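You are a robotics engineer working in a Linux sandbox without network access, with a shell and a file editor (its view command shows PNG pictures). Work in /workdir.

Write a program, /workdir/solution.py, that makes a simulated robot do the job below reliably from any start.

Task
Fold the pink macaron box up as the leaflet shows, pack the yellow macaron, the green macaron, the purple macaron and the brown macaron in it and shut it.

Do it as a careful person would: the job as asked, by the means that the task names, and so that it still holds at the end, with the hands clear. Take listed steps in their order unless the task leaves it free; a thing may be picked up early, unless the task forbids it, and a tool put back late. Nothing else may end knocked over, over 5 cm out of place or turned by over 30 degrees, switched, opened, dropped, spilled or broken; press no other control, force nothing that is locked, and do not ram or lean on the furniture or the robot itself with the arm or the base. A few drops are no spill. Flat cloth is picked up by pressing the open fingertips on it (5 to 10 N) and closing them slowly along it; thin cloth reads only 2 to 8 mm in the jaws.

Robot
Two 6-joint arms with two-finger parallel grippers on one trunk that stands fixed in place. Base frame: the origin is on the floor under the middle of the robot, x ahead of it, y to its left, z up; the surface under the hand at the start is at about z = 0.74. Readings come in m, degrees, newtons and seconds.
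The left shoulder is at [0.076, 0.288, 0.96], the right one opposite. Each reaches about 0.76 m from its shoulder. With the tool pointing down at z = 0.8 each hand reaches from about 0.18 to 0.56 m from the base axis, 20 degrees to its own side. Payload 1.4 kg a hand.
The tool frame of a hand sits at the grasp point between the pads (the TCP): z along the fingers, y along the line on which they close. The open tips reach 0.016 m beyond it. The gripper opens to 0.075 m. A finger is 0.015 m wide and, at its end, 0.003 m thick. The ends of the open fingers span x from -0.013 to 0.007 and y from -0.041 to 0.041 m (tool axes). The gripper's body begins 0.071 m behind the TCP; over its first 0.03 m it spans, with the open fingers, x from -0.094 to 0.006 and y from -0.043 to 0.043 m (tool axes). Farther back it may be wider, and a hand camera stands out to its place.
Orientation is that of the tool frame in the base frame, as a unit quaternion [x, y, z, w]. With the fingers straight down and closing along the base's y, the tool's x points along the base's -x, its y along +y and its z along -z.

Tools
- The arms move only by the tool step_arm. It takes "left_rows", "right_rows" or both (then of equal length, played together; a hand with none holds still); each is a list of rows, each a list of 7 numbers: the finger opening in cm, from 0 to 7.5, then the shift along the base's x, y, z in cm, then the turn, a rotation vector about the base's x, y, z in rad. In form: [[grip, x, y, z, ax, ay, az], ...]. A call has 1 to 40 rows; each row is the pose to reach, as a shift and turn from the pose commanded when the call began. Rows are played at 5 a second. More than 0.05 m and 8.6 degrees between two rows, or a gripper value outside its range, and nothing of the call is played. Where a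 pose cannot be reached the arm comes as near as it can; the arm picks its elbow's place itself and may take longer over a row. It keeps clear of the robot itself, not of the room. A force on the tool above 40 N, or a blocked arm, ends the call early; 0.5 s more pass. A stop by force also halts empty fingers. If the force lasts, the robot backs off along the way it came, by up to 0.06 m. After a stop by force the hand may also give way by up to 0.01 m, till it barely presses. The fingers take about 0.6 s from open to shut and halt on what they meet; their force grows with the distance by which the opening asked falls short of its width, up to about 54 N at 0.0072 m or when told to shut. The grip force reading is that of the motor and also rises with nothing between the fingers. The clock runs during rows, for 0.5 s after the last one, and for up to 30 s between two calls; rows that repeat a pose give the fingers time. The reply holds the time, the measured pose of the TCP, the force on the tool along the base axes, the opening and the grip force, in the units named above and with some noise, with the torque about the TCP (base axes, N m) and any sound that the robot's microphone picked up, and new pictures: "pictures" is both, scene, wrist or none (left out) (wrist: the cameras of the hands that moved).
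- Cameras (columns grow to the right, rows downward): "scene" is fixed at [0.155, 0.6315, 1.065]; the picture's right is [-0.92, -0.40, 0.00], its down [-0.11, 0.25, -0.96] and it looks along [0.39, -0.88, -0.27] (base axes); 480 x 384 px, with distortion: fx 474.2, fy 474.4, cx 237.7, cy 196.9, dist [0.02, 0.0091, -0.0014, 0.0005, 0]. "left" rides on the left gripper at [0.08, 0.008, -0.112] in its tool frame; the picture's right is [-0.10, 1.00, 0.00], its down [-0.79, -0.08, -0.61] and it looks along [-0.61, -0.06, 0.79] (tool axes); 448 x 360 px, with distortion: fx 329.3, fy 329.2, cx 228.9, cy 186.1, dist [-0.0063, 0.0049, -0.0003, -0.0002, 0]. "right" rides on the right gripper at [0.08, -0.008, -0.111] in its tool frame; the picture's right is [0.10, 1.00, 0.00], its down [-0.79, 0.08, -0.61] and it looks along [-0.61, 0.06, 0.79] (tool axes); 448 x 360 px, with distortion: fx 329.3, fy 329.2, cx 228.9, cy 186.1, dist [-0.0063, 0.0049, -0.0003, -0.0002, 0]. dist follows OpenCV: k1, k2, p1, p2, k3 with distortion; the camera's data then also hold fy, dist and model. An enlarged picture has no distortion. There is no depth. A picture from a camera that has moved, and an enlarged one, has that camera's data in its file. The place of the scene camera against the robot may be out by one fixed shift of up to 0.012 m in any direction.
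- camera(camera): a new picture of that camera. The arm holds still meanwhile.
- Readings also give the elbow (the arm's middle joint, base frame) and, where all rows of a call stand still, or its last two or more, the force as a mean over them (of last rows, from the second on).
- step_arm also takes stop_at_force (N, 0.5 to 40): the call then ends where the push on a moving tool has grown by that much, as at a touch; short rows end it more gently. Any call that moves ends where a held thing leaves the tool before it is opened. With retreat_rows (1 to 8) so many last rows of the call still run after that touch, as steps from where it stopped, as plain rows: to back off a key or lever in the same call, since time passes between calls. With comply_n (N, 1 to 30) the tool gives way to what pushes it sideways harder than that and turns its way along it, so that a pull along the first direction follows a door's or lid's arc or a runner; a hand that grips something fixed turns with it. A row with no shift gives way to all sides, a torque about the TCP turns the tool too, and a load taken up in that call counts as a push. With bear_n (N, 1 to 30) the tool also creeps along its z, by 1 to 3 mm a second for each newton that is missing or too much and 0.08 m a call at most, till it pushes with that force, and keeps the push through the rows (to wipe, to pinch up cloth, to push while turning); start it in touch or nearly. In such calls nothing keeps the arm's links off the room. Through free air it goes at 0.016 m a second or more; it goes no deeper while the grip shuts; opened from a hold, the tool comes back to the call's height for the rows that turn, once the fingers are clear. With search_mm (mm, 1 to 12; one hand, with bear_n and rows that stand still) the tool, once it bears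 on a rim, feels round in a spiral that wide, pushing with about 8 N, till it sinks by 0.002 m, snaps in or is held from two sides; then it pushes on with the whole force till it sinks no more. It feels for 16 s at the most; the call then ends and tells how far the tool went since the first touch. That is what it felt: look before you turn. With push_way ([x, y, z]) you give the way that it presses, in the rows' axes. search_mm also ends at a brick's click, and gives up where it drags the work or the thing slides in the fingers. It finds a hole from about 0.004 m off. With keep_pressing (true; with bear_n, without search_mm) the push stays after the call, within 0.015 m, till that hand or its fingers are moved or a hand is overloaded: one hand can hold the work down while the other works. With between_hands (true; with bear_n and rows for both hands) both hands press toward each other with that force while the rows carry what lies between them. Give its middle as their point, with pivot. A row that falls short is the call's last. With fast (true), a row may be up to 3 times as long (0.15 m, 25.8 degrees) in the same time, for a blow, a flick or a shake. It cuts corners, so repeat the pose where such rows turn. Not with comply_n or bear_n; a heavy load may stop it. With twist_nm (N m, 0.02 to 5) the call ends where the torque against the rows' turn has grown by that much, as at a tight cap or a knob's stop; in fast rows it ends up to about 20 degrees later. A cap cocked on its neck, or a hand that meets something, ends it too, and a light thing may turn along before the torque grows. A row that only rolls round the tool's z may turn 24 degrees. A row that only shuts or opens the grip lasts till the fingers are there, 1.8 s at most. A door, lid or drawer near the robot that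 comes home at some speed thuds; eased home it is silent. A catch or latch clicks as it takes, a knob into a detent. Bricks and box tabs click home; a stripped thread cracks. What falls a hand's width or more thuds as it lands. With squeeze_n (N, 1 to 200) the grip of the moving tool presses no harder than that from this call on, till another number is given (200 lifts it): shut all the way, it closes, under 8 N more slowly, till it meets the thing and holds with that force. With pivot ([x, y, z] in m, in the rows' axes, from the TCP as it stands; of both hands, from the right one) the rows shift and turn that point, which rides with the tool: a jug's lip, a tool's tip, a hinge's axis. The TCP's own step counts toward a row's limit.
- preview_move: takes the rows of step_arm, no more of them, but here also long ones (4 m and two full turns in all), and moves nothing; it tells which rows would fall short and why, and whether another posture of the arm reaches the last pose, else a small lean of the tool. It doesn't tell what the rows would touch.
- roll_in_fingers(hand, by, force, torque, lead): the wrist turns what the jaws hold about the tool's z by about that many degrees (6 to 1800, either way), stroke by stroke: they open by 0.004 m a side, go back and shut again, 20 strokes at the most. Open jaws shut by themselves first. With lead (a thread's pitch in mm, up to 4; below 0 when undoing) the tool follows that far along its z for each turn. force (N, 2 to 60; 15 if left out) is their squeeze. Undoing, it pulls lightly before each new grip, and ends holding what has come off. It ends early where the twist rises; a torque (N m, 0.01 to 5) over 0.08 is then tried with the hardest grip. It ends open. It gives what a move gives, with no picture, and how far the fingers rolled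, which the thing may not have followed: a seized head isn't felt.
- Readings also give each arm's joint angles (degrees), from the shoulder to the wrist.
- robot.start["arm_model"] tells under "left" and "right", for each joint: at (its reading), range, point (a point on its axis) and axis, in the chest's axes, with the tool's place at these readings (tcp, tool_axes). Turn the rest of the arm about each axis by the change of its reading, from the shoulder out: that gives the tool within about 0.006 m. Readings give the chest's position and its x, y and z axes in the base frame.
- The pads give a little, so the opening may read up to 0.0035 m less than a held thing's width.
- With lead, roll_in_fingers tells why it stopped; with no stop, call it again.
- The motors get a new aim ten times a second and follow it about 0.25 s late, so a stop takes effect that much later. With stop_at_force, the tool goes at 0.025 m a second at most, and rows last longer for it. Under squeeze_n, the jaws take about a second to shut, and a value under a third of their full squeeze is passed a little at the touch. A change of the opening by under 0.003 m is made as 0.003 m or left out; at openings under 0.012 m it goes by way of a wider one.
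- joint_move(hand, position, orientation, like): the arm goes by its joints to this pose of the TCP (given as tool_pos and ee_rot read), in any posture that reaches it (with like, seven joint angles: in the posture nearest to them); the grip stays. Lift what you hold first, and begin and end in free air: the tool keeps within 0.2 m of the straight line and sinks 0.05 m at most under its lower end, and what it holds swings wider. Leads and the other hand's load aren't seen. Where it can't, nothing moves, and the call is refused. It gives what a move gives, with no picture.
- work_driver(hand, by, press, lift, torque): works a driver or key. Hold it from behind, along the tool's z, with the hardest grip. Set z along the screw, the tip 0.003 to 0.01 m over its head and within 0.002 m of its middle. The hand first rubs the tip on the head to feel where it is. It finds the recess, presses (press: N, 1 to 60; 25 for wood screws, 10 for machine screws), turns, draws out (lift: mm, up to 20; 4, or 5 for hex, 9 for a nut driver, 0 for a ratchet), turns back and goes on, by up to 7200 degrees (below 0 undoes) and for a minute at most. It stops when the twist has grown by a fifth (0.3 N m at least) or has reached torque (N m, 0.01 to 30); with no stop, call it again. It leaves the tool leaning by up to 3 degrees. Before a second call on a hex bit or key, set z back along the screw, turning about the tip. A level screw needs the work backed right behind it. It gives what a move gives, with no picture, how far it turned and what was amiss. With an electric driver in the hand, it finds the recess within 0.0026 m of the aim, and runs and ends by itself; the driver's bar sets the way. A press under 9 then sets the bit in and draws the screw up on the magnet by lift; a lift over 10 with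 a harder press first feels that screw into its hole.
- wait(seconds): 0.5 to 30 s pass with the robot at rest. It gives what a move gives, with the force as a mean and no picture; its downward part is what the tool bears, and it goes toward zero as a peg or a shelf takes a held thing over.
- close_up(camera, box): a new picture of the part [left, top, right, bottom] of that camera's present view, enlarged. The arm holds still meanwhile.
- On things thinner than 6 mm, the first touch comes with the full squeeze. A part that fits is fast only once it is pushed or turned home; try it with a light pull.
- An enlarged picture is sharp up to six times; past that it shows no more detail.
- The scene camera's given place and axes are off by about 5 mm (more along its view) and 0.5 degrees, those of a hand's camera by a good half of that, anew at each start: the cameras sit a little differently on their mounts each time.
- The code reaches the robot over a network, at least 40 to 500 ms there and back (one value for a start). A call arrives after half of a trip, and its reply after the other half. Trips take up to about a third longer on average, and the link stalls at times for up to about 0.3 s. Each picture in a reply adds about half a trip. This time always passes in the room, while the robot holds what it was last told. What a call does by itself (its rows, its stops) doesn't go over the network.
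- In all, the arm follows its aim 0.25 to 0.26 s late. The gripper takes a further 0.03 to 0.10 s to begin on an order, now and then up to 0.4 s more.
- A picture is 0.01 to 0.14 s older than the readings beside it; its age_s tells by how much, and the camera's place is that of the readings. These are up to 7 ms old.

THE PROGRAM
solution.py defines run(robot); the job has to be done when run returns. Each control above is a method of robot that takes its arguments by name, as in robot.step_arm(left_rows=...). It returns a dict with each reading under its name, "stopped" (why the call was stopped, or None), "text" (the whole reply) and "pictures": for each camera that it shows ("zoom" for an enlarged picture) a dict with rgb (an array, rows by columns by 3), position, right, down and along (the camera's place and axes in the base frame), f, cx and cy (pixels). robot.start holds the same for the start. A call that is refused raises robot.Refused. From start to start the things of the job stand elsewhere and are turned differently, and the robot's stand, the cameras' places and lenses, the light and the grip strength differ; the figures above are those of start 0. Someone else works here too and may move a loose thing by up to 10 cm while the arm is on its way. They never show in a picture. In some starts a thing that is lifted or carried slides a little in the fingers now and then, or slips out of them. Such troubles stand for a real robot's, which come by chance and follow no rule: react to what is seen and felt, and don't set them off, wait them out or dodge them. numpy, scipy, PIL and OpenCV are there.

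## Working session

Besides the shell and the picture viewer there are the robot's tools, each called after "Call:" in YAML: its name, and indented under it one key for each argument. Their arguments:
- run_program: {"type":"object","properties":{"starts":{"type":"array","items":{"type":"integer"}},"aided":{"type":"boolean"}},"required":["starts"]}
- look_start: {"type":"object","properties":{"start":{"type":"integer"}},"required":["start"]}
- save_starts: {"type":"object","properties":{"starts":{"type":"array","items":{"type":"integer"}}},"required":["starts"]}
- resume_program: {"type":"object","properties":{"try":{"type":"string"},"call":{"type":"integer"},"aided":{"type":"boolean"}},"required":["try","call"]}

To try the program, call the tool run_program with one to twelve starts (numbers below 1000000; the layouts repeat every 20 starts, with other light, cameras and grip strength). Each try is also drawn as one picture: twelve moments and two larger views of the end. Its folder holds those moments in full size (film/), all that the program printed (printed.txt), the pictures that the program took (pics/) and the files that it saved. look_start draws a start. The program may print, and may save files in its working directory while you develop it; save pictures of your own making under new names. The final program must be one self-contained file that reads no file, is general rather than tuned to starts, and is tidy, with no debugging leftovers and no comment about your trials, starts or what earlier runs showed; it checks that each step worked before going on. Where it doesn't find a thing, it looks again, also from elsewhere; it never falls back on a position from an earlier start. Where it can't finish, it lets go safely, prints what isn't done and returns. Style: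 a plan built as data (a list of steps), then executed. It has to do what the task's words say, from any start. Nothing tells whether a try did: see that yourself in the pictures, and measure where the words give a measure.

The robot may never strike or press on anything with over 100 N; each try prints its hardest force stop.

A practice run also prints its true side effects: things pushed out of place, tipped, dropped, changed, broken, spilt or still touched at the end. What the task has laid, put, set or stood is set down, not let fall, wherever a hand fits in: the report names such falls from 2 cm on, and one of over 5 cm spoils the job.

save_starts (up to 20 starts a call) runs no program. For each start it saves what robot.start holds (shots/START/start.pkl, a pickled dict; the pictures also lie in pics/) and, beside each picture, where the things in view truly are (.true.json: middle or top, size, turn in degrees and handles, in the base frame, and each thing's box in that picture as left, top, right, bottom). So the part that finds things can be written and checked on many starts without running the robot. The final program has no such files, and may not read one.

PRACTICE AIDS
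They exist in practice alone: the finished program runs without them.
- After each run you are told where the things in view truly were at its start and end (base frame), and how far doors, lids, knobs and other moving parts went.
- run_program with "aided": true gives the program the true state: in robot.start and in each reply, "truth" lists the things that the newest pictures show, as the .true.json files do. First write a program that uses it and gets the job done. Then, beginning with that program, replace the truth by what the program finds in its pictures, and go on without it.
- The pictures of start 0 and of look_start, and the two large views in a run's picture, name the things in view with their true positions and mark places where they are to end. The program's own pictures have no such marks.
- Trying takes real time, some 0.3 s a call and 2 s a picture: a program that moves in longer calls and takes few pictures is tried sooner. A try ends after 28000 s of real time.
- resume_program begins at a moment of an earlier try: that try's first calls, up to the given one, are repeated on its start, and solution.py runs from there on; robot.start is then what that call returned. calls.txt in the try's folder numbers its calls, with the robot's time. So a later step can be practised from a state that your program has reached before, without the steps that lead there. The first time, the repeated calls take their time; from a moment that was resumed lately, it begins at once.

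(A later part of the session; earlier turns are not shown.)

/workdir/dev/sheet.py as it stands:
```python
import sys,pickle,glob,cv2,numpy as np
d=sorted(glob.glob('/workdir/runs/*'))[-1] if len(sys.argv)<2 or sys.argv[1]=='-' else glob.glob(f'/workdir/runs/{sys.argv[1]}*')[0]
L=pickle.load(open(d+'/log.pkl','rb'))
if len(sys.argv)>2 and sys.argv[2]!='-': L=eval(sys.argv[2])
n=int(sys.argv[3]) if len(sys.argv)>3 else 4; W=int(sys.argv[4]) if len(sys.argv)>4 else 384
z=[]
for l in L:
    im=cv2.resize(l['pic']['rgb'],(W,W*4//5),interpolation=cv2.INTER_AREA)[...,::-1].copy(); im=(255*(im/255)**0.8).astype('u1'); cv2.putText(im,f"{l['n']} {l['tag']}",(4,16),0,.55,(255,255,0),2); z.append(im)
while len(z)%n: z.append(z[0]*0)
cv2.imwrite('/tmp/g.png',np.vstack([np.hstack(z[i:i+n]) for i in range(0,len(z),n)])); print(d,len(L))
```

```bash
cd /workdir; cat src/d_job.py
```

```text
# ---------------------------------------------------------------- what the robot knows

# Poses for the left hand (x, y, z, yaw, lean to x, lean to y); the right hand's are their mirror images.
HOME, AWAY = (300, 240, 180, 0, 0, 0), (310, 330, 220, 0, -10, 10)
SURVEY = [(280, 160, 160, 0, 0, 30), (290, 180, 100, 0, 10, 50), (300, 40, 140, 30, 20, 55), (265, 140, 90, -30, 0, 10),
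          (310, 100, 90, -60, 20, 10), (330, 120, 70, -60, 0, 50), (275, 100, 70, -90, 10, 50),
          (340, 170, 140, -90, 20, 30), (380, 180, 80, -120, -20, 20), (340, 170, 150, -120, 0, -20)]
ALONG, ACROSS, ASIDE = (0, 120, 130, -90, 0, 10), (-20, 115, 125, 0, 5, 12), (0, 210, 150, 0, 0, 12)
PINNING = dict(left=(-8, 24, 0, -24, -8, 41), right=(-18, 20, 0, 0, -4, 29))
# For each kind of work: the least x of the box that keeps the hands off the robot, and its least distance from the plate.
ROOM = {'far': (304, 135), 'near': (340, 108), 'far ears': (304, 116), 'near ears': (328, 108), 'front': (308, 108)}
SIDES = {'far': 1, 'near': -1}
MACARONS = list(MACARON_HUES)


def mirrored(arm, pose):
    u, v, z, yaw, to_u, to_v = pose
    return vec(u, arm.side * v, z), lean(arm.side * yaw, to_u, arm.side * to_v)


class Job:
    """The hands, and the box and the macarons as last seen.

    `holder` is the hand that pins the card, `loaded` the one that holds a macaron,
    and `carrying` the height at which the left hand holds the front wall, or 0.
    `fixed` names the creases that can no longer move.
    """

    def __init__(self, robot):
        self.hands = Hands(robot)
        self.left, self.right = self.arms = self.hands.arms
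        self.move, self.move_both = self.hands.move, self.hands.move_both
        self.box, self.macarons, self.packed, self.plate = {}, {}, {}, None
        self.holder, self.loaded, self.carrying = None, None, 0
        self.packer, self.taken_from, self.fixed = self.left, None, ()

    def use(self, frame):
        for arm in self.arms:
            arm.frame = frame

    def believe(self, **changes):
        """Notes a change of the box, and takes its place on the table as the hands' frame."""
        self.box.update(changes)
        self.use(placed(self.box['x'], self.box['y'], self.box['yaw']))

    def angle(self, *creases):
        return sum(self.box.get(name, 0) for name in creases)

    def rise(self, arm, height=95):
        """Takes the push off a hand and lifts it straight up."""
        arm.tip = FINGERTIP
        place = arm.aimed()
        self.move(arm, (place,), (place + 3 * Z,), (vec(*place[:2], max(place[2] + 3, height)),), step=15)

    def park(self, arm, pose=ALONG):
        """Brings the open hand to a pose; the right hand goes over the lid where that stands up."""
        place, axes = mirrored(arm, pose)
        height = 215 if arm is self.right and 20 < self.angle('back') < 80 else 95
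        self.rise(arm, height)
        self.move(arm, (vec(*place[:2], max(place[2], height)), axes, None if arm is self.loaded else 75), (place,), step=40, angle=8)
        if not arm.sure:
            self.hands.swing(arm, place + 8 * Z, axes)
            self.move(arm, (place,))
        if self.holder is arm:
            self.holder = None

    def park_away(self, arm, pose=AWAY):
        """Parks a hand at a pose that is given in the world."""
        self.use(WORLD)
        self.park(arm, pose)
        self.believe()

    def observe(self, arms, *scans):
        """Looks at the box. Each scan lists choices for creases that may stand far from where they are believed to."""
        views = [self.hands.look(arm) for arm in arms]
        for reach in (0, 20, 120):
            state = search(views, self.box, reach, reach / 3) if reach else self.box
            for _ in range(2):
                for choices in scans:
                    state = scan(views, state, choices)
                loose = [key for key in state if key not in self.fixed]
                spreads = {**dict.fromkeys(loose, 5), **dict(x=6, y=6, yaw=3, z=1, roll=.4, pitch=.4)}
                fit = Fit(views, state, spreads, (10, 6, 4, 3))
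                state = {key: value for key, value in fit.state.items() if key not in ('z', 'roll', 'pitch')}
            if fit.count > 40 and fit.share > .6:
                self.believe(**state)
                return views
        raise Trouble('the box was not seen')

    def inspect(self, arm, pose, *scans):
        self.park(arm, pose)
        self.observe([arm], *scans)

    def steer(self, arm, place):
        """Leads the tip to a place in free air, and makes up for how far friction leaves it short."""
        self.move(arm, (place,), step=6, hold=2)
        for _ in range(2):
            miss = place - arm.at()
            if np.linalg.norm(miss) < 2:
                break
            self.move(arm, (arm.aimed() + np.clip(.7 * miss, -4, 4),), hold=2)

    def touch(self, arm, place):
        """Lowers the tip from this place till it bears on something; gives that height."""
        self.move(arm, (place + 2 * Z,), step=6)
        self.move(arm, (place,), step=1)
        for _ in range(12):
            place = place - 1.2 * Z
            self.move(arm, (place,), step=1, hold=2)
            if arm.torques()[1] > 1.6:
                return arm.at()[2]
        raise Trouble('nothing was felt under the finger')

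    def bear(self, arm, place, force):
        """Presses the tip down with this force on what lies just under this place."""
        place = vec(*place[:2], self.touch(arm, place))
        for _ in range(3):
            self.move(arm, (place, None, None, -force * Z))
            excess = -arm.felt()[0][2] - force
            if abs(excess) < 3:
                break
            place = place + excess / 7 * Z

    def track(self, arm, stops):
        """Leads the tip through stops one by one, making up for how far the load has bent the arm."""
        extra = ORIGIN
        for place, *rest in stops:
            self.move(arm, (place + extra, *rest), step=3)
            push, reached = arm.felt()
            if np.linalg.norm(push) < 18:
                extra = np.clip(extra + .8 * (place - reached), -vec(30, 30, 10), vec(30, 30, 10))


# ---------------------------------------------------------------- getting ready

def survey(job):
    """Learns the arms' errors from views of the flat blank, and finds the blank and the macarons."""
    job.use(WORLD)
    for arm in job.arms:
        job.hands.swing(arm, *mirrored(arm, HOME))
    views, sightings = [], []
    for arm in job.arms:
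        pictures = []
        for pose in SURVEY:
            job.move(arm, (*mirrored(arm, pose), 75), step=45, angle=8, hold=2)
            pictures.append(job.hands.picture(arm))
        job.move(arm, mirrored(arm, HOME), step=45, angle=8)
        arm.white = white_of(pictures[:5])
        views += [View(arm, picture) for picture in pictures]
        agreeing, state = calibrate(views[-len(SURVEY):])
        if len(agreeing) < len(SURVEY) - 2:
            raise Trouble('the views of the blank do not agree')
        sightings += agreeing
    state, _ = adjust(sightings, state)
    if max(abs(arm.errors[BASE_SHIFT]).max() for arm in job.arms) > 22:
        raise Trouble('the two hands saw the blank in different places')
    drift = np.mean([view.camera_with(view.arm.errors)[0] - camera_frame(view.picture)[0] for view in views], 0) * (1, 1, 0)
    state.update(x=state['x'] - drift[0], y=state['y'] - drift[1])
    for arm in job.arms:
        arm.errors[BASE_SHIFT] -= drift
    for view in views:
        view.renew()
    job.macarons = row_of_macarons(views)
    if len(job.macarons) < 2:
        raise Trouble('the macarons were not seen')
    job.plate = min(place[0] for place in job.macarons.values()) - 35
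    job.believe(**state)


def row_of_macarons(views):
    """Each macaron's place, as most views have it; things of its colour far from the others do not count."""
    found = {colour: [entry for view in views for entry in find_macarons(view, colour)] for colour in MACARONS}
    every = [place for entries in found.values() for _, place in entries]
    places = {}
    for colour, entries in found.items():
        near = [(score, place) for score, place in entries
                if (abs(place - np.median(every, 0))[:2] < (110, 240)).all()]
        groups = [[(score, place) for score, place in near if np.linalg.norm(place - centre) < 12] for _, centre in near]
        if groups:
            best = max(groups, key=lambda group: sum(score for score, _ in group))
            places[colour] = np.median([place for _, place in best], 0)
    return places


def drag(job, x, y):
    """Slides the card to this place, square to the robot, under a finger of each hand."""
    spots = {job.left: (vec(0, 35, 3), lean(-90, 0, 15)), job.right: (vec(20, -195, 3), lean(90, 0, -15))}
    for arm in job.arms:
        job.park(arm)
    job.move_both({arm: [(spot + 90 * Z, axes, 0), (spot + 15 * Z,)] for arm, (spot, axes) in spots.items()})
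    for arm, (spot, _) in spots.items():
        spot[2] = job.touch(arm, spot + 2.5 * Z)
    job.move_both({arm: [(spot, None, None, -5 * Z)] for arm, (spot, _) in spots.items()})
    for arm, (spot, _) in spots.items():
        spot[:2] = arm.felt()[1][:2]
    first, last = vec(job.box['x'], job.box['y'], job.box['yaw']), vec(x, y, 0)
    job.use(WORLD)
    paths = {arm: [compose(placed(*first + (last - first) * k), spot) for k in np.linspace(0, 1, 20)] for arm, spot in spots.items()}
    pushes = {arm: 2.8 * unit(path[-1][0] - path[0][0], 10) - 5 * Z for arm, path in paths.items()}
    job.move_both({arm: [(*pose, None, pushes[arm]) for pose in path[1:]] for arm, path in paths.items()}, hold=3)
    for _ in range(4):
        misses = {arm: (path[-1][0] - arm.felt()[1]) * (1, 1, 0) for arm, path in paths.items()}
        if max(map(np.linalg.norm, misses.values())) < 3:
            break
        job.move_both({arm: [(arm.aimed() + miss + np.clip(-5 - arm.felt()[0][2], -2, 8) / 8 * Z, None, None, pushes[arm])]
                       for arm, miss in misses.items()}, step=4, hold=2)
    job.move_both({arm: [(vec(*arm.felt()[1][:2], spot[2]),)] for arm, (spot, _) in spots.items()})
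    job.believe(x=x, y=y, yaw=0)
    for arm in job.arms:
        job.park(arm)
    job.observe(job.arms)


def pin(job, holder):
    """Presses the box's floor on the table with one hand."""
    worker = job.hands.other(holder)
    job.park(worker)
    job.park(holder)
    spot, axes = mirrored(holder, PINNING[holder.name])
    job.move(holder, (spot + 90 * Z, axes, 0), (spot + 25 * Z,))
    job.holder = holder
    job.bear(holder, spot + 5.5 * Z, 23)
    job.observe([worker])


def station(job, worker, work):
    """Brings the box to where there is room for this work, and pins it with the other hand."""
    holder = job.hands.other(worker)
    low, gap = ROOM[work]
    high = np.clip(job.plate - gap, low + 10, 374)
    for _ in range(7):
        slack = 6 if job.holder is holder else 0
        if not (low - slack <= job.box['x'] <= high + slack and abs(job.box['y'] - 20) < 25 and abs(job.box['yaw']) < 7 + slack / 2):
            drag(job, np.clip(high - 7, low + 5, 355), 20)
        elif job.holder is not holder or np.linalg.norm((holder.at() - mirrored(holder, PINNING[holder.name])[0])[:2]) > 22:
            pin(job, holder)
        else:
            return
    raise Trouble('the box could not be brought to its place')
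```

```bash
cd /workdir; cat src/b_vision.py; cat src/x_looks.py
```

```text
# ---------------------------------------------------------------- the card

class Panel:
    """A flat part of the card, with the crease that joins it to its parent."""

    def __init__(self, parent, crease, outward, corners, cut):
        self.parent, self.crease, self.axis = parent, vec(*crease, 1.5), vec(outward[1], -outward[0], 0)
        self.corners = np.c_[np.array(corners, float), np.full(len(corners), 1.5)]
        sides = np.roll(self.corners, -1, 0) - self.corners
        lengths = np.linalg.norm(sides, axis=1)
        self.normals = cross(sides, Z) / lengths[:, None]
        self.normals *= np.sign(self.normals[0] @ (self.corners[0] - self.corners.mean(0)))
        self.reach = (self.normals * self.corners).sum(1)
        marks = [(i, along) for i, length in enumerate(lengths) if length > 9
                 for along in np.linspace(3, length - 3, max(2, int(length / 4))) / length]
        self.marks = np.array([self.corners[i] + along * sides[i] for i, along in marks])
        self.mark_normals = self.normals[[i for i, _ in marks]]
        self.mark_cut = np.array([cut[i] == 'x' for i, _ in marks])


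def card_panels():
    """The blank; 'x' marks an edge that is cut, '-' one that is creased."""
    def band(width, v, end_width, end_v):
        return [(-width, v), (width, v), (end_width, end_v), (-end_width, end_v)]
    panels = {
        'floor': Panel(None, (0, 0), (0, 1), band(71.5, -76.5, 71.5, 76.5), '----'),
        'front': Panel('floor', (0, 76.5), (0, 1), band(71.5, 76.5, 71.5, 124.6), '-x-x'),
        'ridge': Panel('front', (0, 124.6), (0, 1), band(68, 124.6, 68, 131.4), '----'),
        'inner': Panel('ridge', (0, 131.4), (0, 1), band(68, 131.4, 64.5, 176), '-x-x'),
        'back': Panel('floor', (0, -76.5), (0, -1), band(71.5, -76.5, 71.5, -124.7), '-x-x'),
        'lid': Panel('back', (0, -124.7), (0, -1), band(67.3, -124.7, 67.3, -267.8), '----'),
        'flap': Panel('lid', (0, -267.8), (0, -1), band(61.5, -267.8, 50.5, -307.5), '-xxx')}
    for side, s in (('far', 1), ('near', -1)):
        def flipped(corners, t=1):
            return [(s * u, t * v) for u, v in corners]
        panels[side] = Panel('floor', (s * 71.5, 0), (s, 0),
                             flipped([(71.5, -73), (119.5, -73), (119.5, 73), (71.5, 73)]), '-x--')
        for end, t in (('front', 1), ('back', -1)):
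            panels[f'{side} {end} ear'] = Panel(side, (0, t * 73), (0, t), flipped(
                [(74.5, 73), (118, 73), (118, 113), (107, 131), (74.5, 131)], t), '-xxxx')
        panels[f'{side} wing'] = Panel('lid', (s * 67.2, 0), (s, 0), flipped(
            [(67.3, -132.5), (79, -137.5), (90, -147), (99, -160), (106, -175), (106, -246), (67.3, -262)]), 'xxxxxx-')
        panels[f'{side} tab'] = Panel('inner', (0, 176), (0, 1), flipped(
            [(22, 176), (55, 176), (54, 179), (23, 179)]), '--x-')
    return panels


PANELS = card_panels()


def box_frame(state):
    """A state holds the box's x, y and yaw, the angle of each crease, and z, roll and pitch where it is lifted."""
    return (vec(state['x'], state['y'], state.get('z', 0)),
            turn(state['yaw'] * Z) @ turn([state.get('roll', 0), state.get('pitch', 0), 0]))


def panel_frames(state, frame=WORLD):
    frames = {None: frame}
    for name, panel in PANELS.items():
        frames[name] = frames[panel.parent]
        if state.get(name):
            frames[name] = compose(frames[name], about(panel.crease, turn(state[name] * panel.axis)))
    del frames[None]
    return frames


# ---------------------------------------------------------------- seeing

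PINK = vec(1, -1.55, .55)


def white_of(pictures):
    """The table's colour in these pictures of one camera."""
    pixels = np.vstack([cv2.GaussianBlur(p['rgb'].astype('f4'), (0, 0), 1.5)[::4, ::4].reshape(-1, 3) for p in pictures])
    light = pixels.mean(1)
    bright = (pixels.max(1) < 250) & (light > .6 * np.percentile(light, 95))
    colours = pixels[bright] / light[bright, None]
    pink = colours @ PINK
    return np.median(colours[abs(pink - np.percentile(pink, 15)) < .05], 0)


class View:
    """A picture of a hand's camera, with the camera's true place."""
    SHRINK = 4

    def __init__(self, arm, picture):
        self.arm, self.picture = arm, picture
        self.q = arm.chain.solve(*compose(camera_frame(picture), inverse(arm.mount)), picture['q'])
        self.torques = arm.chain.gravity(self.q)
        self.renew()
        rgb = cv2.GaussianBlur(picture['rgb'].astype('f4'), (0, 0), .6) / arm.white
        self.light, self.pink = rgb.mean(2), rgb @ PINK
        smooth = cv2.GaussianBlur(rgb, (0, 0), .9)
        self.colour = smooth / (smooth.mean(2, keepdims=True) + 5)
        red, green, blue = self.colour.transpose(2, 0, 1)
        self.card = (self.colour @ PINK > .2) & (red > blue + .08) & (blue > green - .06)
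        self.level = np.percentile(np.where(self.card, self.light / .7, self.light), 88)
        self.dark = (self.light < .42 * self.level) & ~self.card
        votes = np.where(self.card, 1, np.where(self.dark, 0, -1)).astype('f4')
        self.votes = cv2.resize(votes, None, fx=1 / self.SHRINK, fy=1 / self.SHRINK, interpolation=cv2.INTER_AREA)

    def renew(self):
        self.camera = self.camera_with(self.arm.errors)

    def camera_with(self, errors):
        return compose(self.arm.tool(self.q, errors, self.torques), self.arm.lens(errors))

    def pixels(self, points):
        """Pixels of points given in the camera's frame."""
        lens = self.picture
        flat = np.clip(points[..., :2] / np.maximum(points[..., 2:], 10), -3, 3)
        x, y = flat[..., 0], flat[..., 1]
        k1, k2, p1, p2, _ = lens.get('dist', np.zeros(5))
        r = np.minimum(x * x + y * y, 1.5)
        gain = 1 + r * (k1 + r * k2)
        return np.stack([lens['cx'] + lens['f'] * (x * gain + 2 * p1 * x * y + p2 * (r + 2 * x * x)),
                         lens['cy'] + lens.get('fy', lens['f']) * (y * gain + p1 * (r + 2 * y * y) + 2 * p2 * x * y)], -1)

    def project(self, points):
        return self.pixels((points - self.camera[0]) @ self.camera[1])

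    def ground(self, pixels, height):
        """The points at this height that the pixels show."""
        lens = self.picture
        rays = np.c_[(pixels - (lens['cx'], lens['cy'])) / lens['f'], np.ones(len(pixels))] @ self.camera[1].T
        return self.camera[0] + rays * (height - self.camera[0][2]) / rays[:, 2:]

    def cover(self, corners):
        """A small mask of the card, from the corners of all its panels in the world."""
        points = np.round(((self.project(corners) + .5) / self.SHRINK - .5) * 8).astype('i4')
        mask = np.zeros(self.votes.shape, 'u1')
        for polygon in CORNER_SLICES:
            cv2.fillConvexPoly(mask, points[polygon], 1, shift=3)
        return mask

    def outline(self, frames, wanted=PANELS):
        """The marks of the card where pink has to end in this picture: panel, point on it, pixel, outward normal."""
        eye = self.camera[0]
        names, local, points, outward, beyond, bare = [], [], [], [], [], []
        for name in wanted:
            panel, (origin, axes) = PANELS[name], frames[name]
            marks = panel.marks + 1.5 * np.sign((eye - origin) @ axes[:, 2] - 1.5) * Z
            world, normals = marks @ axes.T + origin, panel.mark_normals @ axes.T
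            here = self.project(world)
            along = self.project(world + cross(normals, axes[:, 2])) - here
            across = along[:, ::-1] * (1, -1) / (np.linalg.norm(along, axis=1)[:, None] + 1e-9)
            spread = ((self.project(world + normals) - here) * across).sum(1)
            across *= np.sign(spread)[:, None]
            edge = ((self.project((2 * panel.marks - marks) @ axes.T + origin) - here) * across).sum(1)
            keep = (abs(spread) > .2) & ((world - eye) @ self.camera[1][:, 2] > 30)
            names += [name] * keep.sum()
            local.append(marks[keep])
            points.append(world[keep])
            outward.append(across[keep])
            beyond.append((here + 4 * across)[keep])
            bare.append((panel.mark_cut & (edge > 2))[keep])
        names, (local, points, outward, beyond, bare) = np.array(names), map(np.concatenate, (local, points, outward, beyond, bare))
        pixels = self.project(points)
        rays = np.c_[(beyond - (self.picture['cx'], self.picture['cy'])) / self.picture['f'], np.ones(len(beyond))] @ self.camera[1].T
        keep = ((pixels > 3) & (pixels < vec(*self.light.shape[::-1]) - 4)).all(1)
        for name, (origin, axes) in frames.items():
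            panel, start = PANELS[name], (eye - origin) @ axes
            for towards, margin in ((points - eye, 1.5), (rays, .5)):
                towards = towards @ axes
                share = (1.5 - start[2]) / (towards[:, 2] + 1e-9)
                hit = (share > 0) & ((start + towards * share[:, None]) @ panel.normals.T < panel.reach + margin).all(1)
                keep &= ~(hit & (names != name) & (share < .985 if margin > 1 else ~bare))
        return names[keep], local[keep], pixels[keep], outward[keep]

    def edges(self, pixels, normals, reach):
        """Where the pink ends along each normal, whether it does so, and whether something dark hides the place."""
        steps = np.arange(-reach - 3, reach + 3.01, .5)
        line = pixels[:, None] + normals[:, None] * steps[:, None]
        pink, light, card, dark = (map_coordinates(image, [line[..., 1], line[..., 0]], order=1, mode='nearest')
                                   for image in (self.pink, self.light, self.card * 1., self.dark * 1.))
        drop = (pink[:, 3:-9] - pink[:, 9:-3]) * card[:, 1:-11]
        best = np.argmax(drop * (1 - .4 * abs(steps[6:-6]) / reach), 1)
        window = np.arange(len(pixels))[:, None], best[:, None] + np.arange(13)
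        high, low = pink[window][:, :4].mean(1), pink[window][:, 8:].min(1)
        share = np.clip((pink[window][:, 2:11] - low[:, None]) / np.maximum(high - low, 1)[:, None], 0, 1)
        offsets = steps[best + 2] + (np.minimum.accumulate(share, 1).sum(1) - .5) * .5
        found = (high > 8) & (low < .5 * high) & (card[window][:, 1] > .5) & (light[window][:, 9:].max(1) > .7 * light[window][:, 1])
        middle = len(steps) // 2
        return pixels + normals * offsets[:, None], found, dark[:, middle + 2:middle + 7].min(1) > .5


CORNER_ENDS = np.cumsum([0] + [len(panel.corners) for panel in PANELS.values()])
CORNER_SLICES = [slice(a, b) for a, b in zip(CORNER_ENDS, CORNER_ENDS[1:])]


def corners_of(state):
    """The corners of all panels in the box's frame."""
    return np.vstack([PANELS[name].corners @ axes.T + origin for name, (origin, axes) in panel_frames(state).items()])


def overlap(views, state, corners=None):
    """How well the card in this state covers the pink of the views, and nothing else."""
    origin, axes = box_frame(state)
    corners = (corners_of(state) if corners is None else corners) @ axes.T + origin
    return sum(float((view.cover(corners) * view.votes).sum()) for view in views)


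def search(views, state, reach, swing):
    """The place within reach and swing of the state's at which the card covers the pink best."""
    corners = corners_of(state)
    for step, turn_step, count, turn_count in ((20, 9, round(reach / 20), round(swing / 9)), (8, 4, 2, 2), (3, 1.5, 2, 2)):
        span, turns = range(-count, count + 1), range(-turn_count, turn_count + 1)
        state = max((dict(state, x=state['x'] + i * step, y=state['y'] + j * step, yaw=state['yaw'] + k * turn_step)
                     for i in span for j in span for k in turns), key=lambda s: overlap(views, s, corners))
    return state


class Fit:
    """The state that puts the card's edges on those of the views.

    `spreads` names the parts of the state that may change, and by about how much.
    `matched` gives for each panel how many of its marks lie on an edge, and how many ought to.
    """

    def __init__(self, views, state, spreads, reaches=(10, 5, 3)):
        keys, scale = list(spreads), vec(*spreads.values())
        first, change = vec(*(state.get(key, 0) for key in keys)), np.zeros(len(keys))

        def state_at(change):
            return dict(state, **dict(zip(keys, first + change * scale)))

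        def misses(change):
            now = state_at(change)
            frames = panel_frames(now, box_frame(now))
            return np.concatenate([((view.project(local @ frames[name][1].T + frames[name][0]) - edges) * normals).sum(1)
                                   for view, name, local, edges, normals in pairs] + [change])

        for reach in reaches:
            pairs, self.matched = [], {name: np.zeros(2) for name in PANELS}
            frames = panel_frames(state_at(change), box_frame(state_at(change)))
            for view in views:
                names, local, pixels, normals = view.outline(frames)
                edges, found, hidden = view.edges(pixels, normals, reach)
                close = found & (np.linalg.norm(edges - pixels, axis=1) < 2)
                for name in np.unique(names):
                    own = names == name
                    self.matched[name] += (own & close).sum(), (own & (close | ~hidden)).sum()
                    pairs.append((view, name, local[own & found], edges[own & found], normals[own & found]))
            soft = max(.6, reach / 5)
            for _ in range(3):
                miss = misses(change)
                jacobian = np.transpose([misses(change + 1e-3 * step) - miss for step in np.eye(len(keys))]) / 1e-3
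                weights = np.r_[1 / (1 + (miss[:-len(keys)] / soft) ** 2) / 3, np.ones(len(keys))]
                self.information = jacobian.T @ (jacobian * weights[:, None])
                change = change - np.linalg.solve(self.information, jacobian.T @ (miss * weights))
        self.state = state_at(change)
        self.doubt = dict(zip(keys, np.sqrt(np.diag(np.linalg.inv(self.information))) * scale))
        self.information = (self.information - np.eye(len(keys))) / np.outer(scale, scale)
        self.count, expected = sum(self.matched.values())
        self.share = self.count / max(expected, 1)


def grid(ranges, step=5):
    """All ways in which creases can stand within their ranges."""
    return [dict(zip(ranges, angles)) for angles in product(*(range(low, high + 1, step) for low, high in ranges.values()))]


def scan(views, state, choices):
    """The state with that choice of crease angles which suits the views best."""
    moved = []
    for name, panel in PANELS.items():
        moved += [name] * (name in choices[0] or panel.parent in moved)

    def score(trial):
        total = overlap(views, trial) / 4
        for view in views:
            names, _, pixels, normals = view.outline(panel_frames(trial, box_frame(trial)), moved)
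            edges, found, hidden = view.edges(pixels, normals, 3)
            total += np.where(found, 1 - np.linalg.norm(edges - pixels, axis=1) / 4, -.3 * ~hidden).sum()
        return total
    return max((dict(state, **choice) for choice in choices), key=score)


# ---------------------------------------------------------------- the macarons

MACARON_HUES = dict(yellow=(37, 68), green=(68, 140), purple=(-140, -55), brown=(3, 37))
MACARON_SHAPE = np.array([(radius * np.cos(a), radius * np.sin(a), z) for a in np.linspace(0, 2 * np.pi, 16, endpoint=False)
                          for radius, z in ((19, 0), (23, 4), (23, 18), (14, 23))])
PLATE_TOP = 6.


def find_macarons(view, colour, height=PLATE_TOP):
    """Where macarons of this colour stand at this height in the view: a list of (score, place), the best first."""
    red, green, blue = (view.colour / (view.colour.mean(2, keepdims=True) + 1e-3)).transpose(2, 0, 1)
    tint = 2 * red - green - blue + 3 ** .5 * 1j * (green - blue)
    hue, (low, high) = np.angle(tint, True), MACARON_HUES[colour]
    own = (low < hue) & (hue < high) & (abs(tint) > .3) & (view.light > .13 * view.level)
    own = cv2.morphologyEx(cv2.medianBlur(own.astype('u1'), 5), cv2.MORPH_CLOSE, np.ones((5, 5)))

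    def score(place):
        inside = np.zeros(own.shape, 'u1')
        cv2.fillConvexPoly(inside, cv2.convexHull((view.project(MACARON_SHAPE + place) * 8).astype('i4')), 1, shift=3)
        around = cv2.dilate(inside, np.ones((13, 13))) > inside
        inside = inside > 0
        return (own[inside].sum() - 1. * (inside & (own == 0) & ~view.dark).sum() - own[around].sum()) / max(inside.sum(), 300)

    found = []
    _, _, sizes, centres = cv2.connectedComponentsWithStats(own)
    for size, centre in zip(sizes[1:, 4], centres[1:]):
        place = view.ground(centre[None], height + 12)[0] - 12 * Z
        depth = (place - view.camera[0]) @ view.camera[1][:, 2]
        if 80 < depth < 600 and 450 < size * (depth / view.picture['f']) ** 2 < 2800:
            for step in (5, 5, 2, 2, 1):
                place = max((place + step * vec(i, j, 0) for i in (0, -1, 1) for j in (0, -1, 1)), key=score)
            found.append((score(place), place))
    return sorted((entry for entry in found if entry[0] > .45), key=lambda entry: -entry[0])


# ---------------------------------------------------------------- looking at the result, and letting go

def look_along(job, hand, scans):
    job.inspect(getattr(job, hand), ALONG, *scans)


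def look_at_front(job, scans):
    job.inspect(job.left, ACROSS, *scans)


def look_at_raised_lid(job, scans):
    job.park(job.right, BEHIND)
    job.inspect(job.right, OVER_RAISED, *scans)
    job.park(job.right, BEHIND)


def look_at_flat_lid(job, scans):
    job.inspect(job.right, OVER_FLAT, *scans)


def look_from_both_sides(job, pose, scans):
    job.park(job.right, pose)
    job.park(job.left, ACROSS)
    job.observe(job.arms, *scans)


def back_off(job, arm):
    """Opens a hand a little and draws it back along its fingers."""
    arm.tip = FINGERTIP
    place, axes = arm.pose(arm.aim)
    opening = None if arm is job.loaded else min(arm.width + 12, 75)
    job.move(arm, (place, None, opening), hold=2, **({} if arm is job.loaded else dict(squeeze_n=200)))
    job.move(arm, (place - 60 * axes[:, 2] + 10 * Z,), step=10)


def withdraw(job):
    """Gets both hands clear of the box after a trouble."""
    if not job.box:
        return
    job.believe()
    lid_up = job.angle(*FRONT) > 240
    for arm in sorted(job.arms[::-1], key=lambda arm: arm is job.holder):
        with suppress(Trouble):
            if arm is job.left and job.carrying:
                job.move(arm, wall_grip(0, 0, job.carrying), step=10, angle=4)
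                release_box(job)
            else:
                back_off(job, arm)
        with suppress(Trouble):
            place = arm.aimed()
            if arm is job.right and lid_up and place[1] < -76 and abs(place[0]) < 120:
                job.move(arm, (vec(place[0], -350, place[2] + 10),))
            job.park(arm, BEHIND if arm is job.right and lid_up else ASIDE)
    job.holder, job.carrying = None, 0
```

```bash
cd /workdir; cat src/f_lid.py; t/lg 085_start42 | tail -60
```

```text
# ---------------------------------------------------------------- the back wall and the lid

END_ON = np.array([[-1., 0, 0], [0, 0, 1], [0, 1, 0]])
BEHIND, OVER_RAISED, OVER_FLAT = (-50, 320, 215, 0, 0, 25), (-50, 185, 215, -35, 5, 8), (-30, 290, 130, -90, 10, 20)
ON_LID = (-16, -163, 0, 0, -2, 30)
LID_CHOICES = grid(dict(back=(0, 48), lid=(0, 30)), 6)
SHUT_CHOICES = grid(dict(back=(30, 90), lid=(10, 90)), 10)
PINNED_CHOICES = [dict(roll=angle, back=angle, lid=0, z=76.5 * cos_sin(angle)[1]) for angle in (0, 3, 6, 9, 12)]
PINNED_CHOICES += [dict(roll=0, back=angle, lid=3, z=0) for angle in (8, 14, 20)]


def tipped(angle):
    """The box's frame when it is tipped forward over its front edge."""
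    origin, axes = about(78 * Y, turn(-angle * X))
    return origin + min(angle, 3) * Z, axes


def wall_grip(tilt, opening=0, z=20):
    return *compose(tipped(tilt), (vec(0, 73, z), DOWN)), opening


def on_panel(name, angles, u, v, opening, tilt=0, roll=0, up=0):
    """A stop with the fingers on both faces of a panel, pointing toward the box."""
    return *compose(panel_frames(angles, tipped(tilt))[name], (vec(u, v, 1.5 + up), END_ON @ turn(roll * Z))), opening


def under_lid(back, lid, slope, along=15, gap=0, force=0, tilt=0):
    """A stop with the shut fingers, at this slope, against the lid's outer face."""
    place, axes = compose(panel_frames(dict(back=back, lid=lid), tipped(tilt))['lid'], (vec(0, -124.7 - along, -2.5 - gap), np.eye(3)))
    return place, turn(-20 * cos_sin(slope)[0] * Z) @ lean(0, 0, slope - 90), 0, force * axes[:, 2]


def take_box(job, z=20):
    """Takes the double front wall in the left hand."""
    if job.carrying:
        return
    job.inspect(job.left, ACROSS)
    job.move(job.left, (vec(0, 73, 85), DOWN, 36))
    job.move(job.left, wall_grip(0, 36, z), wall_grip(0, 0, z), step=15, hold=4, squeeze_n=35)
    job.carrying = z
    if not 4 < job.left.width < 14:
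        raise Trouble('the front wall is not in the fingers')


def carry_box(job, y, yaw=0, z=20, x=340):
    job.move(job.left, wall_grip(3, 0, z))
    job.believe(x=np.clip(x, job.plate - 215, job.plate - 112), y=y, yaw=yaw)
    job.move(job.left, wall_grip(3, 0, z), wall_grip(0, 0, z), step=15)


def release_box(job):
    place = job.left.aimed()
    job.move(job.left, (place, None, 26), hold=2, squeeze_n=200)
    job.carrying = 0
    job.rise(job.left)


def raise_back(job):
    """Tips the box forward, gets a finger under the back wall's top and folds the wall up as the box comes down."""
    left, right = job.arms
    job.park(right, BEHIND)
    take_box(job)
    carry_box(job, 20)
    job.move(right, (vec(0, -360, 130), lean(0, 0, -30), 0), (vec(0, -350, 60), lean(0, 0, -55)))
    job.move(left, *map(wall_grip, (3, 14, 28, 42)))
    job.move(right, under_lid(0, 0, 20, 100, 80, tilt=42), under_lid(0, 0, 14, gap=15, tilt=42))
    way = ((0, 3, 14, 42), (8, 8, 14, 31), (18, 10, 14, 20), (28, 10, 14, 10), (40, 10, 15, -2))
    job.move_both({right: [under_lid(back, lid, slope, force=min(back / 4, 3.5), tilt=tilt) for back, lid, slope, tilt in way],
                   left: [wall_grip(tilt) for *_, tilt in way]}, step=50, angle=12)
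    job.move(right, *(under_lid(back, 10, slope, force=3.8) for back, slope in ((55, 20), (72, 28), (90, 35))), step=6)
    job.move_both({right: [under_lid(72, 10, 28), under_lid(55, 10, 20), under_lid(42, 10, 15), under_lid(36, 10, 15, 50, 22)],
                   left: [wall_grip(0)]}, step=8)
    job.believe(back=36, lid=10)
    job.move(right, under_lid(36, 10, 20, 100, 65), under_lid(36, 10, 30, 200, 70), under_lid(36, 10, 35, 240, 0))


def bend_wing(job, side):
    """Takes a wing of the raised lid between the fingers and rolls it round its crease."""
    arm, s, name = job.right, SIDES[side], f'{side} wing'
    take_box(job)
    tilt, roll, first = (0, 0, 0) if side == 'far' else (12, -180, 45)
    carry_box(job, *((90, 0) if side == 'far' else (100, -10)))
    job.move(job.left, wall_grip(tilt))

    def wing(angle, v=-232, opening=0):
        return on_panel(name, {**job.box, name: angle}, 86 * s, v, opening, tilt, roll)

    def beyond(u, roll):
        return on_panel('lid', job.box, u, -345, 70, tilt, roll)

    way = [beyond(0, 0)] + ([] if side == 'far' else [beyond(0, -45), beyond(-40, -90)])
    job.move(arm, *way)
    job.move(arm, wing(first, -335, 70), wing(first, opening=70), wing(first), step=20, hold=3)
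    job.move(arm, *map(wing, range(130, first, -10)[::-1]))
    job.move(arm, *map(wing, range(120, 69, -10)), wing(70, opening=20), wing(70, -335, 20), step=15)
    job.move(arm, *way[::-1][:2])
    job.move(job.left, wall_grip(0))
    job.believe(**{name: 68})


def bend_flap(job):
    """Takes the tuck flap between the fingers and bends it over while laying the lid down."""
    arm = job.right
    take_box(job)
    carry_box(job, 60, x=320)
    back, lid = job.angle('back'), job.angle('lid')

    def flap(angle, lowered=1, opening=0, v=-278):
        return on_panel('flap', dict(back=back + (4 - back) * lowered, lid=lid * (1 - lowered), flap=angle), -20, v, opening)

    job.move(arm, flap(0, 0, 70, -345))
    job.move(arm, flap(0, 0, 70), flap(0, 0), step=15, hold=3)
    job.move(arm, *(flap(7 * k, k / 10) for k in range(1, 11)), *map(flap, range(75, 131, 5)))
    job.move(arm, *map(flap, range(120, 69, -10)), flap(70, 1, 30), flap(70, 1, 30, -330))
    job.believe(back=16, lid=4, flap=67)


def pin_lid(job):
    """Presses the lid flat on the table with the left hand, which lifts the box's front a little."""
    arm = job.left
    if job.carrying:
        release_box(job)
    job.park(job.right, OVER_FLAT)
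    spot, axes = mirrored(arm, ON_LID)
    job.move(arm, (spot + vec(0, 43, 110), axes, 0), (spot + 45 * Z,))
    job.move(arm, (spot + 14 * Z,), step=5)
    job.holder = arm
    job.bear(arm, spot + 7 * Z, 22)
    job.believe(back=7, lid=0)
    job.observe([job.right], PINNED_CHOICES)


def press_wing(job, side):
    """Folds a wing flat on the pinned lid, so that it springs back to upright only."""
    arm, s, name = job.right, SIDES[side], f'{side} wing'
    if job.holder is None:
        pin_lid(job)
    crease = Crease(67.2 * s, -220, (s, 0))
    arm.tip = vec(7, -37.5 * s, 16)
    job.move(arm, (crease.point(30, 75), lean(90, 7 * s, -30), 75), (crease.point(30, 28),))
    job.track(arm, [crease.behind(angle, 31, force) for angle, force in
                    ((70, 0), (90, 2.5), (110, 4.5), (130, 6), (145, 7), (158, 8), (168, 10), (174, 13))])
    job.move(arm, *(crease.behind(angle, 33) for angle in (165, 145, 120, 95)), (crease.point(12, 76),), step=8)
    job.believe(**{name: 96})


def unpin_lid(job):
    job.park(job.right, BEHIND)
    if job.holder:
        place = job.left.aimed()
        job.move(job.left, (place,), (place + 3 * Z,), (place + vec(0, 15, 40),), (vec(0, -100, 110),), step=12)
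    job.holder = None
    job.believe(back=14, lid=3)


def shut_lid(job):
    """Pushes the lid down with one hand while a leaning finger of the other guides the flap in behind the front wall."""
    left, right = job.arms

    def horn(angle, out=0, force=0):
        c, s = cos_sin(angle)
        opening = 9.8 * c + 21.2 * s + 2.5
        return vec(0, 78 - opening / 2 * c + out * s, 30 + opening / 2 * s + out * c), lean(0, 0, angle), opening, -force * Y

    def lid(angle, slope, force=0, forward=0, back=90, gap=0):
        place, axes, opening, push = under_lid(back, angle, slope, 48, gap, force)
        return place, axes, opening, push + forward * Y

    job.park_away(right)
    take_box(job, 30)
    carry_box(job, 70, z=30)
    job.park(right, BEHIND)
    job.move(right, under_lid(36, 10, 35, 240, 0), under_lid(36, 10, 30, 200, 70), under_lid(36, 10, 20, 100, 65))
    job.move(right, lid(10, 15, back=36, gap=12), step=15)
    job.move(right, lid(10, 15, back=38), lid(13, 20, 1.5, back=55), lid(16, 28, 2.5, back=72), lid(19, 35, 3, back=88), step=6)
    job.move(right, lid(26, 40, 4.5), step=4)
    job.move(left, *(horn(angle, force=2) for angle in (0, 12, 25, 38, 50)), angle=4)
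    job.move(right, lid(42, 48, 4.5), lid(55, 54, 4.5), lid(68, 58, 5), step=3)
    for leaning, angle, force, forward in ((40, 68, 6, 0), (30, 68, 7, 1), (20, 70, 8, 1), (16, 76, 10, 1), (20, 80, 11, 1)):
        job.move_both({left: [horn(leaning)], right: [lid(angle, 60, force, forward)]}, step=2, angle=3, hold=2)
    job.move_both({left: [horn(28), horn(28, 10), horn(28, 60)], right: [lid(82, 62, 8, 2)]}, step=6, squeeze_n=200)
    job.carrying = 0
    job.move(right, lid(86, 65, 9, 2), lid(90, 65, 12, 2), step=3, hold=3)
    job.move(right, lid(90, 65), lid(90, 65, gap=60), step=3)
    job.believe(back=89, lid=91, flap=87)
637 back_off r aim [5.5 -48.3 198.5] off [1.5 1.6 -1.4] felt [0 1 1] w74.8 g0 T-0.7
640 back_off l aim [174.5 412.9 220 ] off [2.3 -1.1 2 ] felt [2 -0 -3] w75.1 g0 T0.0
641 back_off l aim [168 426.1 288.2] off [0.4 -0.7 -1 ] felt [4 -0 -0] w75.1 g0 T-0.2
648 OBS 37 94 0.55 x=277(265) y=-117(-117) yaw=19(19) rid=84(91) inn=96(88) fw=98(95) 1s
648 TROUBLE the box was not seen
649 back_off r aim [-5 -40 130] off [0.1 -0.6 -0.1] felt [1 -1 1] w74.8 g0 T0.3
650 back_off r aim [5.5 -48.3 198.5] off [1.4 0.7 0 ] felt [-1 -0 0] w74.8 g0 T-0.6
653 back_off l aim [174.5 412.9 220 ] off [-0.7 -2.7 -0.2] felt [2 -1 -2] w75.1 g0 T-0.1
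654 back_off l aim [168 426.1 288.2] off [1.5 -1.2 0.3] felt [4 2 1] w75.1 g0 T-0.6
656 -- try 4
672 mac yellow 0.90 [312.3 -129.5] true [303 -131 14]
672 mac green 0.78 [375.9 -56.5] true [369 -61 11]
672 mac green 0.95 [377 -62.7] true [369 -61 11]
672 mac green 0.94 [377.1 -61.9] true [369 -61 11]
672 mac purple 0.78 [546.7 -52.9] true [538 -59 17]
672 mac purple 0.82 [549.7 -52.9] 0.54 [518.8 369.9] true [538 -59 17]
672 mac purple 0.83 [551.7 -53 ] true [538 -59 17]
672 mac purple 0.83 [549.7 -55.1] true [538 -59 17]
672 mac brown 0.74 [549.8 -134.3] true [540 -139 17]
672 mac brown 0.81 [552.8 -133.4] true [540 -139 17]
672 mac brown 0.79 [553.6 -133.1] true [540 -139 17]
672 mac brown 0.82 [554.2 -134.3] 0.78 [507.9 -371 ] true [540 -139 17]
672 TROUBLE the green macaron was not seen
673 back_off r aim [83.5 -63.1 220 ] off [0.3 0.7 0.4] felt [-5 0 -1] w74.8 g0 T0.4
674 back_off r aim [67.3 -79.1 285.5] off [1.2 2.1 -0.8] felt [0 0 -0] w74.8 g0 T-0.6
675 withdraw r aim [70.3 -352 295.1] off [-2.1 0.8 1.8] felt [6 -5 2] w74.8 g0 T-0.8
678 back_off l aim [174.5 412.9 220 ] off [-0.2 -0.1 0.2] felt [-1 -1 1] w75.1 g0 T0.1
679 back_off l aim [168 426.1 288.2] off [0.7 -0.4 0 ] felt [4 1 1] w75.1 g0 T-0.5
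686 OBS 38 89 0.52 x=277(265) y=-117(-117) yaw=19(19) rid=84(91) inn=96(88) fw=98(95) 1s
686 TROUBLE the box was not seen
687 back_off r aim [-5 -40 130] off [0.9 -0 1.3] felt [1 -1 1] w74.8 g0 T0.3
688 back_off r aim [5.5 -48.3 198.5] off [2.5 0.9 0.6] felt [-2 1 1] w74.8 g0 T-0.7
691 back_off l aim [174.5 412.9 220 ] off [1.1 1.4 0.5] felt [2 -0 -2] w75.1 g0 T-0.1
692 back_off l aim [168 426.1 288.2] off [-0.7 0.3 -0.5] felt [3 1 0] w75.1 g0 T-0.3
699 OBS 39 103 0.61 x=278(265) y=-117(-117) yaw=19(19) rid=84(91) inn=96(88) bac=27(32) fw=101(95) 0s
699 mac yellow 0.89 [316.4 -133 ] true [303 -131 14]
699 mac green 0.67 [378.1 -63.5] true [369 -61 11]
699 -- try 5
715 mac yellow 0.94 [312.2 -131.5] true [303 -131 14]
715 mac green 0.77 [376.7 -56.9] true [369 -61 11]
715 mac green 0.94 [376.1 -64.1] true [369 -61 11]
715 mac green 0.95 [377.2 -62 ] true [369 -61 11]
715 mac purple 0.76 [548.8 -55 ] true [538 -59 17]
715 mac purple 0.82 [549.4 -53 ] 0.48 [520.2 369.3] true [538 -59 17]
715 mac purple 0.83 [549.4 -53.7] true [538 -59 17]
715 mac purple 0.81 [550.4 -55.5] true [538 -59 17]
715 mac brown 0.68 [552.9 -134.9] true [540 -139 17]
715 mac brown 0.80 [552.8 -133.6] true [540 -139 17]
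715 mac brown 0.82 [555 -133.9] true [540 -139 17]
715 mac brown 0.82 [554.5 -133.7] 0.78 [511.1 -371.7] true [540 -139 17]
715 TROUBLE the green macaron was not seen
716 back_off r aim [83.4 -62.9 220 ] off [-0.1 0.5 0.2] felt [-5 -0 -1] w74.8 g0 T0.3
717 back_off r aim [67.2 -79 285.5] off [1.6 1.3 -0 ] felt [-1 0 -0] w74.8 g0 T-0.6
718 withdraw r aim [70.2 -352 295.1] off [2.3 2.9 -0.4] felt [2 -2 -1] w74.8 g0 T-0.1
721 back_off l aim [174.5 413 220 ] off [0.7 2.3 -0.7] felt [-1 -1 1] w75.1 g0 T-0.0
722 back_off l aim [168 426.2 288.2] off [-1 -0.5 0.2] felt [4 1 0] w75.1 g0 T-0.3
729 OBS 40 101 0.60 x=277(265) y=-117(-117) yaw=19(19) rid=84(91) inn=96(88) bac=27(32) fw=101(95) 0s
729 mac yellow 0.89 [316.6 -133.3] true [303 -131 14]
729 mac green 0.66 [379.5 -62.7] true [369 -61 11]
729 END x=265 y=-117 yaw=19 bac=32 inn=88 nbe=88 rid=91 ffe~90 fro~89 nea=90 nw=95 fbe=89 nfe~90 fla~66 far=90 fw=95
```

```bash
cd /workdir; t/lg 085_start42 | awk '$1>=560 && $1<=636' | cut -c1-170 | head -90
```

```text
562 OBS 33 92 0.87 x=278(265) y=-116(-117) yaw=20(19) rid=84(91) inn=96(88) bac=33(32) 0s
562 mac yellow 0.91 [316.4 -130.9] true [303 -131 14]
562 mac green 0.87 [377.6 -60 ] true [369 -61 11]
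562 mac purple 0.89 [552.6 -51.5] true [538 -59 17]
562 mac brown 0.71 [555.6 -132.5] true [540 -139 17]
562 -- try 2
578 mac yellow 0.94 [313.3 -130.4] true [303 -131 14]
578 mac green 0.78 [377.1 -55.4] true [369 -61 11]
578 mac green 0.94 [376 -63.1] true [369 -61 11]
578 mac green 0.93 [376.5 -61.9] true [369 -61 11]
578 mac purple 0.78 [549.2 -53.4] true [538 -59 17]
578 mac purple 0.82 [549.2 -53.6] 0.62 [518.7 368.4] true [538 -59 17]
578 mac purple 0.83 [549.4 -53.2] true [538 -59 17]
578 mac purple 0.81 [551.4 -54.2] true [538 -59 17]
578 mac brown 0.72 [551.6 -133.9] true [540 -139 17]
578 mac brown 0.79 [552.4 -134.5] true [540 -139 17]
578 mac brown 0.78 [553.6 -133.9] true [540 -139 17]
578 mac brown 0.79 [552.8 -133.3] 0.78 [508.2 -371.5] true [540 -139 17]
578 TROUBLE the green macaron was not seen
579 back_off r aim [81.6 -65.9 220 ] off [0.2 1.3 0.2] felt [-3 -0 -0] w74.8 g0 T0.3
580 back_off r aim [64.9 -81.5 285.5] off [0.6 1.4 -0.1] felt [-0 0 0] w74.8 g0 T-0.8
581 withdraw r aim [67.9 -352.1 295.2] off [-0.8 -0.1 -0.4] felt [4 -4 2] w74.8 g0 T-0.9
584 back_off l aim [183.8 407.9 220 ] off [-2.7 -2.4 -0.4] felt [-0 -1 1] w75.1 g0 T-0.0
585 back_off l aim [177.6 421.2 288.2] off [-0.3 -0.7 -2.7] felt [3 -1 -0] w75.1 g0 T-0.3
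592 OBS 34 90 0.57 x=278(265) y=-116(-117) yaw=20(19) rid=84(91) inn=96(88) 1s
592 TROUBLE the box was not seen
593 back_off r aim [-5 -40 130] off [0.4 2.3 -1.7] felt [1 0 1] w74.8 g0 T0.3
594 back_off r aim [5.5 -48.3 198.4] off [1.8 2.3 -1 ] felt [-0 1 1] w74.8 g0 T-0.7
597 back_off l aim [183.8 407.9 220 ] off [-1.3 0.2 1.1] felt [2 -0 -2] w75.1 g0 T-0.0
598 back_off l aim [177.6 421.2 288.2] off [-1.1 -0.7 0.1] felt [4 0 1] w75.1 g0 T-0.5
605 OBS 35 104 0.64 x=277(265) y=-117(-117) yaw=19(19) rid=84(91) inn=96(88) bac=30(32) fw=98(95) 0s
605 mac yellow 0.88 [316.4 -132.9] true [303 -131 14]
605 mac green 0.66 [378.1 -63.7] true [369 -61 11]
605 -- try 3
621 mac yellow 0.93 [312.7 -130.4] true [303 -131 14]
621 mac green 0.77 [377.3 -56.3] true [369 -61 11]
621 mac green 0.94 [376.3 -63.2] true [369 -61 11]
621 mac green 0.97 [377.5 -61.9] true [369 -61 11]
621 mac purple 0.78 [549.1 -54.2] true [538 -59 17]
621 mac purple 0.83 [549.2 -52.6] 0.55 [519.8 370.1] true [538 -59 17]
621 mac purple 0.82 [550.4 -54.2] true [538 -59 17]
621 mac purple 0.82 [550.1 -55.2] true [538 -59 17]
621 mac brown 0.71 [553.8 -133.1] true [540 -139 17]
621 mac brown 0.81 [553.8 -132.7] true [540 -139 17]
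621 mac brown 0.79 [554.2 -133.5] true [540 -139 17]
621 mac brown 0.82 [554.2 -134.7] 0.78 [510.3 -371.7] true [540 -139 17]
621 TROUBLE the green macaron was not seen
622 back_off r aim [83.5 -63.1 220 ] off [0.7 0.4 0.4] felt [2 -1 2] w74.8 g0 T-0.5
623 back_off r aim [67.3 -79.1 285.5] off [0.6 0.4 1 ] felt [1 -1 1] w74.8 g0 T-0.8
624 withdraw r aim [70.3 -352 295.1] off [-1.8 0.5 -2.6] felt [5 -4 2] w74.8 g0 T-1.1
627 back_off l aim [174.5 412.9 220 ] off [-1.9 2.3 -0.4] felt [1 -1 1] w75.1 g0 T-0.0
628 back_off l aim [168 426.1 288.2] off [0.9 -0.8 -0.6] felt [3 1 1] w75.1 g0 T-0.6
635 OBS 36 108 0.58 x=277(265) y=-117(-117) yaw=19(19) rid=84(91) inn=96(88) fw=98(95) 1s
635 TROUBLE the box was not seen
636 back_off r aim [-5 -40 130] off [-2 1.3 -2.9] felt [-0 0 1] w74.8 g0 T0.3
```

```bash
cd /workdir; ls runs/085_start42 runs/085_start42/film | head -40; cat t/sheet.py; cat t/ob.py
```

```text
runs/085_start42:
calls.txt
film
film.png
log.pkl
log.txt
pics
printed.txt
solution.py
states.pkl

runs/085_start42/film:
00_0s.png
01_41s.png
02_97s.png
03_138s.png
04_214s.png
05_301s.png
06_473s.png
07_650s.png
08_802s.png
09_939s.png
10_1158s.png
11_1287s.png
"sheet.py RUN [a:b] [cols]"
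from base import *
import cv2
D=pickle.load(open(f'/workdir/runs/{sys.argv[1]}/log.pkl','rb')); F=list(enumerate(D['film']))
if len(sys.argv)>2: F=eval('F['+sys.argv[2]+']') if ':' in sys.argv[2] else [F[int(i)] for i in sys.argv[2].split(',')]
cols=int(sys.argv[3]) if len(sys.argv)>3 else 4; ims=[]
for i,(n,im) in F:
    im=np.clip(im*1.25,0,255).astype('u1'); cv2.putText(im,str(i),(5,35),0,1.2,(255,255,0),2); ims.append(im)
montage(ims,cols,min(480,1400//cols))
"ob.py RUN:idx[:scan expr] .. : redo observations offline, draw to /tmp/g.png"
from base import *
import cv2,time
S=load(); ims=[]; cache={}
fi=S.Fit.__init__; last=[None]
def f(self,*a,**k): fi(self,*a,**k); last[0]=self
S.Fit.__init__=f
def draw(v,state):
    im=v.picture['rgb'].copy(); names,local,px,nm=v.outline(S.panel_frames(state,S.box_frame(state))); ed,found,hid=v.edges(px,nm,3)
    im=cv2.resize(im,None,fx=2,fy=2)
    for p,f,h in zip(px,found,hid): cv2.circle(im,tuple(np.round(p*2+.5).astype(int).tolist()),1,(0,255,0) if f else (0,0,255) if h else (255,0,0),-1)
    return im
def setup(run):
    if run not in cache: cache[run]=pickle.load(open(f'/workdir/runs/{run}/log.pkl','rb'))
    D=cache[run]; job=S.Job(types.SimpleNamespace(start=D['start']))
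    for a in job.arms: vars(a).update(D['arms'][a.name])
    return D,job
if __name__=='__main__':
  for arg in sys.argv[1:]:
    run,i,*ex=arg.split(':',2); D,job=setup(run); o=D['obs'][int(i)]; job.box=dict(o['before'])
    P={D['pics'][k]['arm']:D['pics'][k] for k in o['pics']}; arms=[a for a in job.arms if a.name in P]; job.hands.look=lambda a:S.View(a,P[a.name]); t=time.time()
    try: job.observe(arms,*(eval(ex[0],vars(S)) if ex else o['args']))
    except S.Trouble as e: print(e)
    F=last[0]; print(arg[:20],F.count,'%.2f'%F.share,' '.join('%s=%.0f(%.0f)'%(k,v,o['truth'].get(k,0)) for k,v in F.state.items()),'%.1fs'%(time.time()-t))
    ims+=[draw(job.hands.look(a),F.state) for a in arms]
  montage(ims,min(len(ims),3),560 if len(ims)>2 else 760)
```

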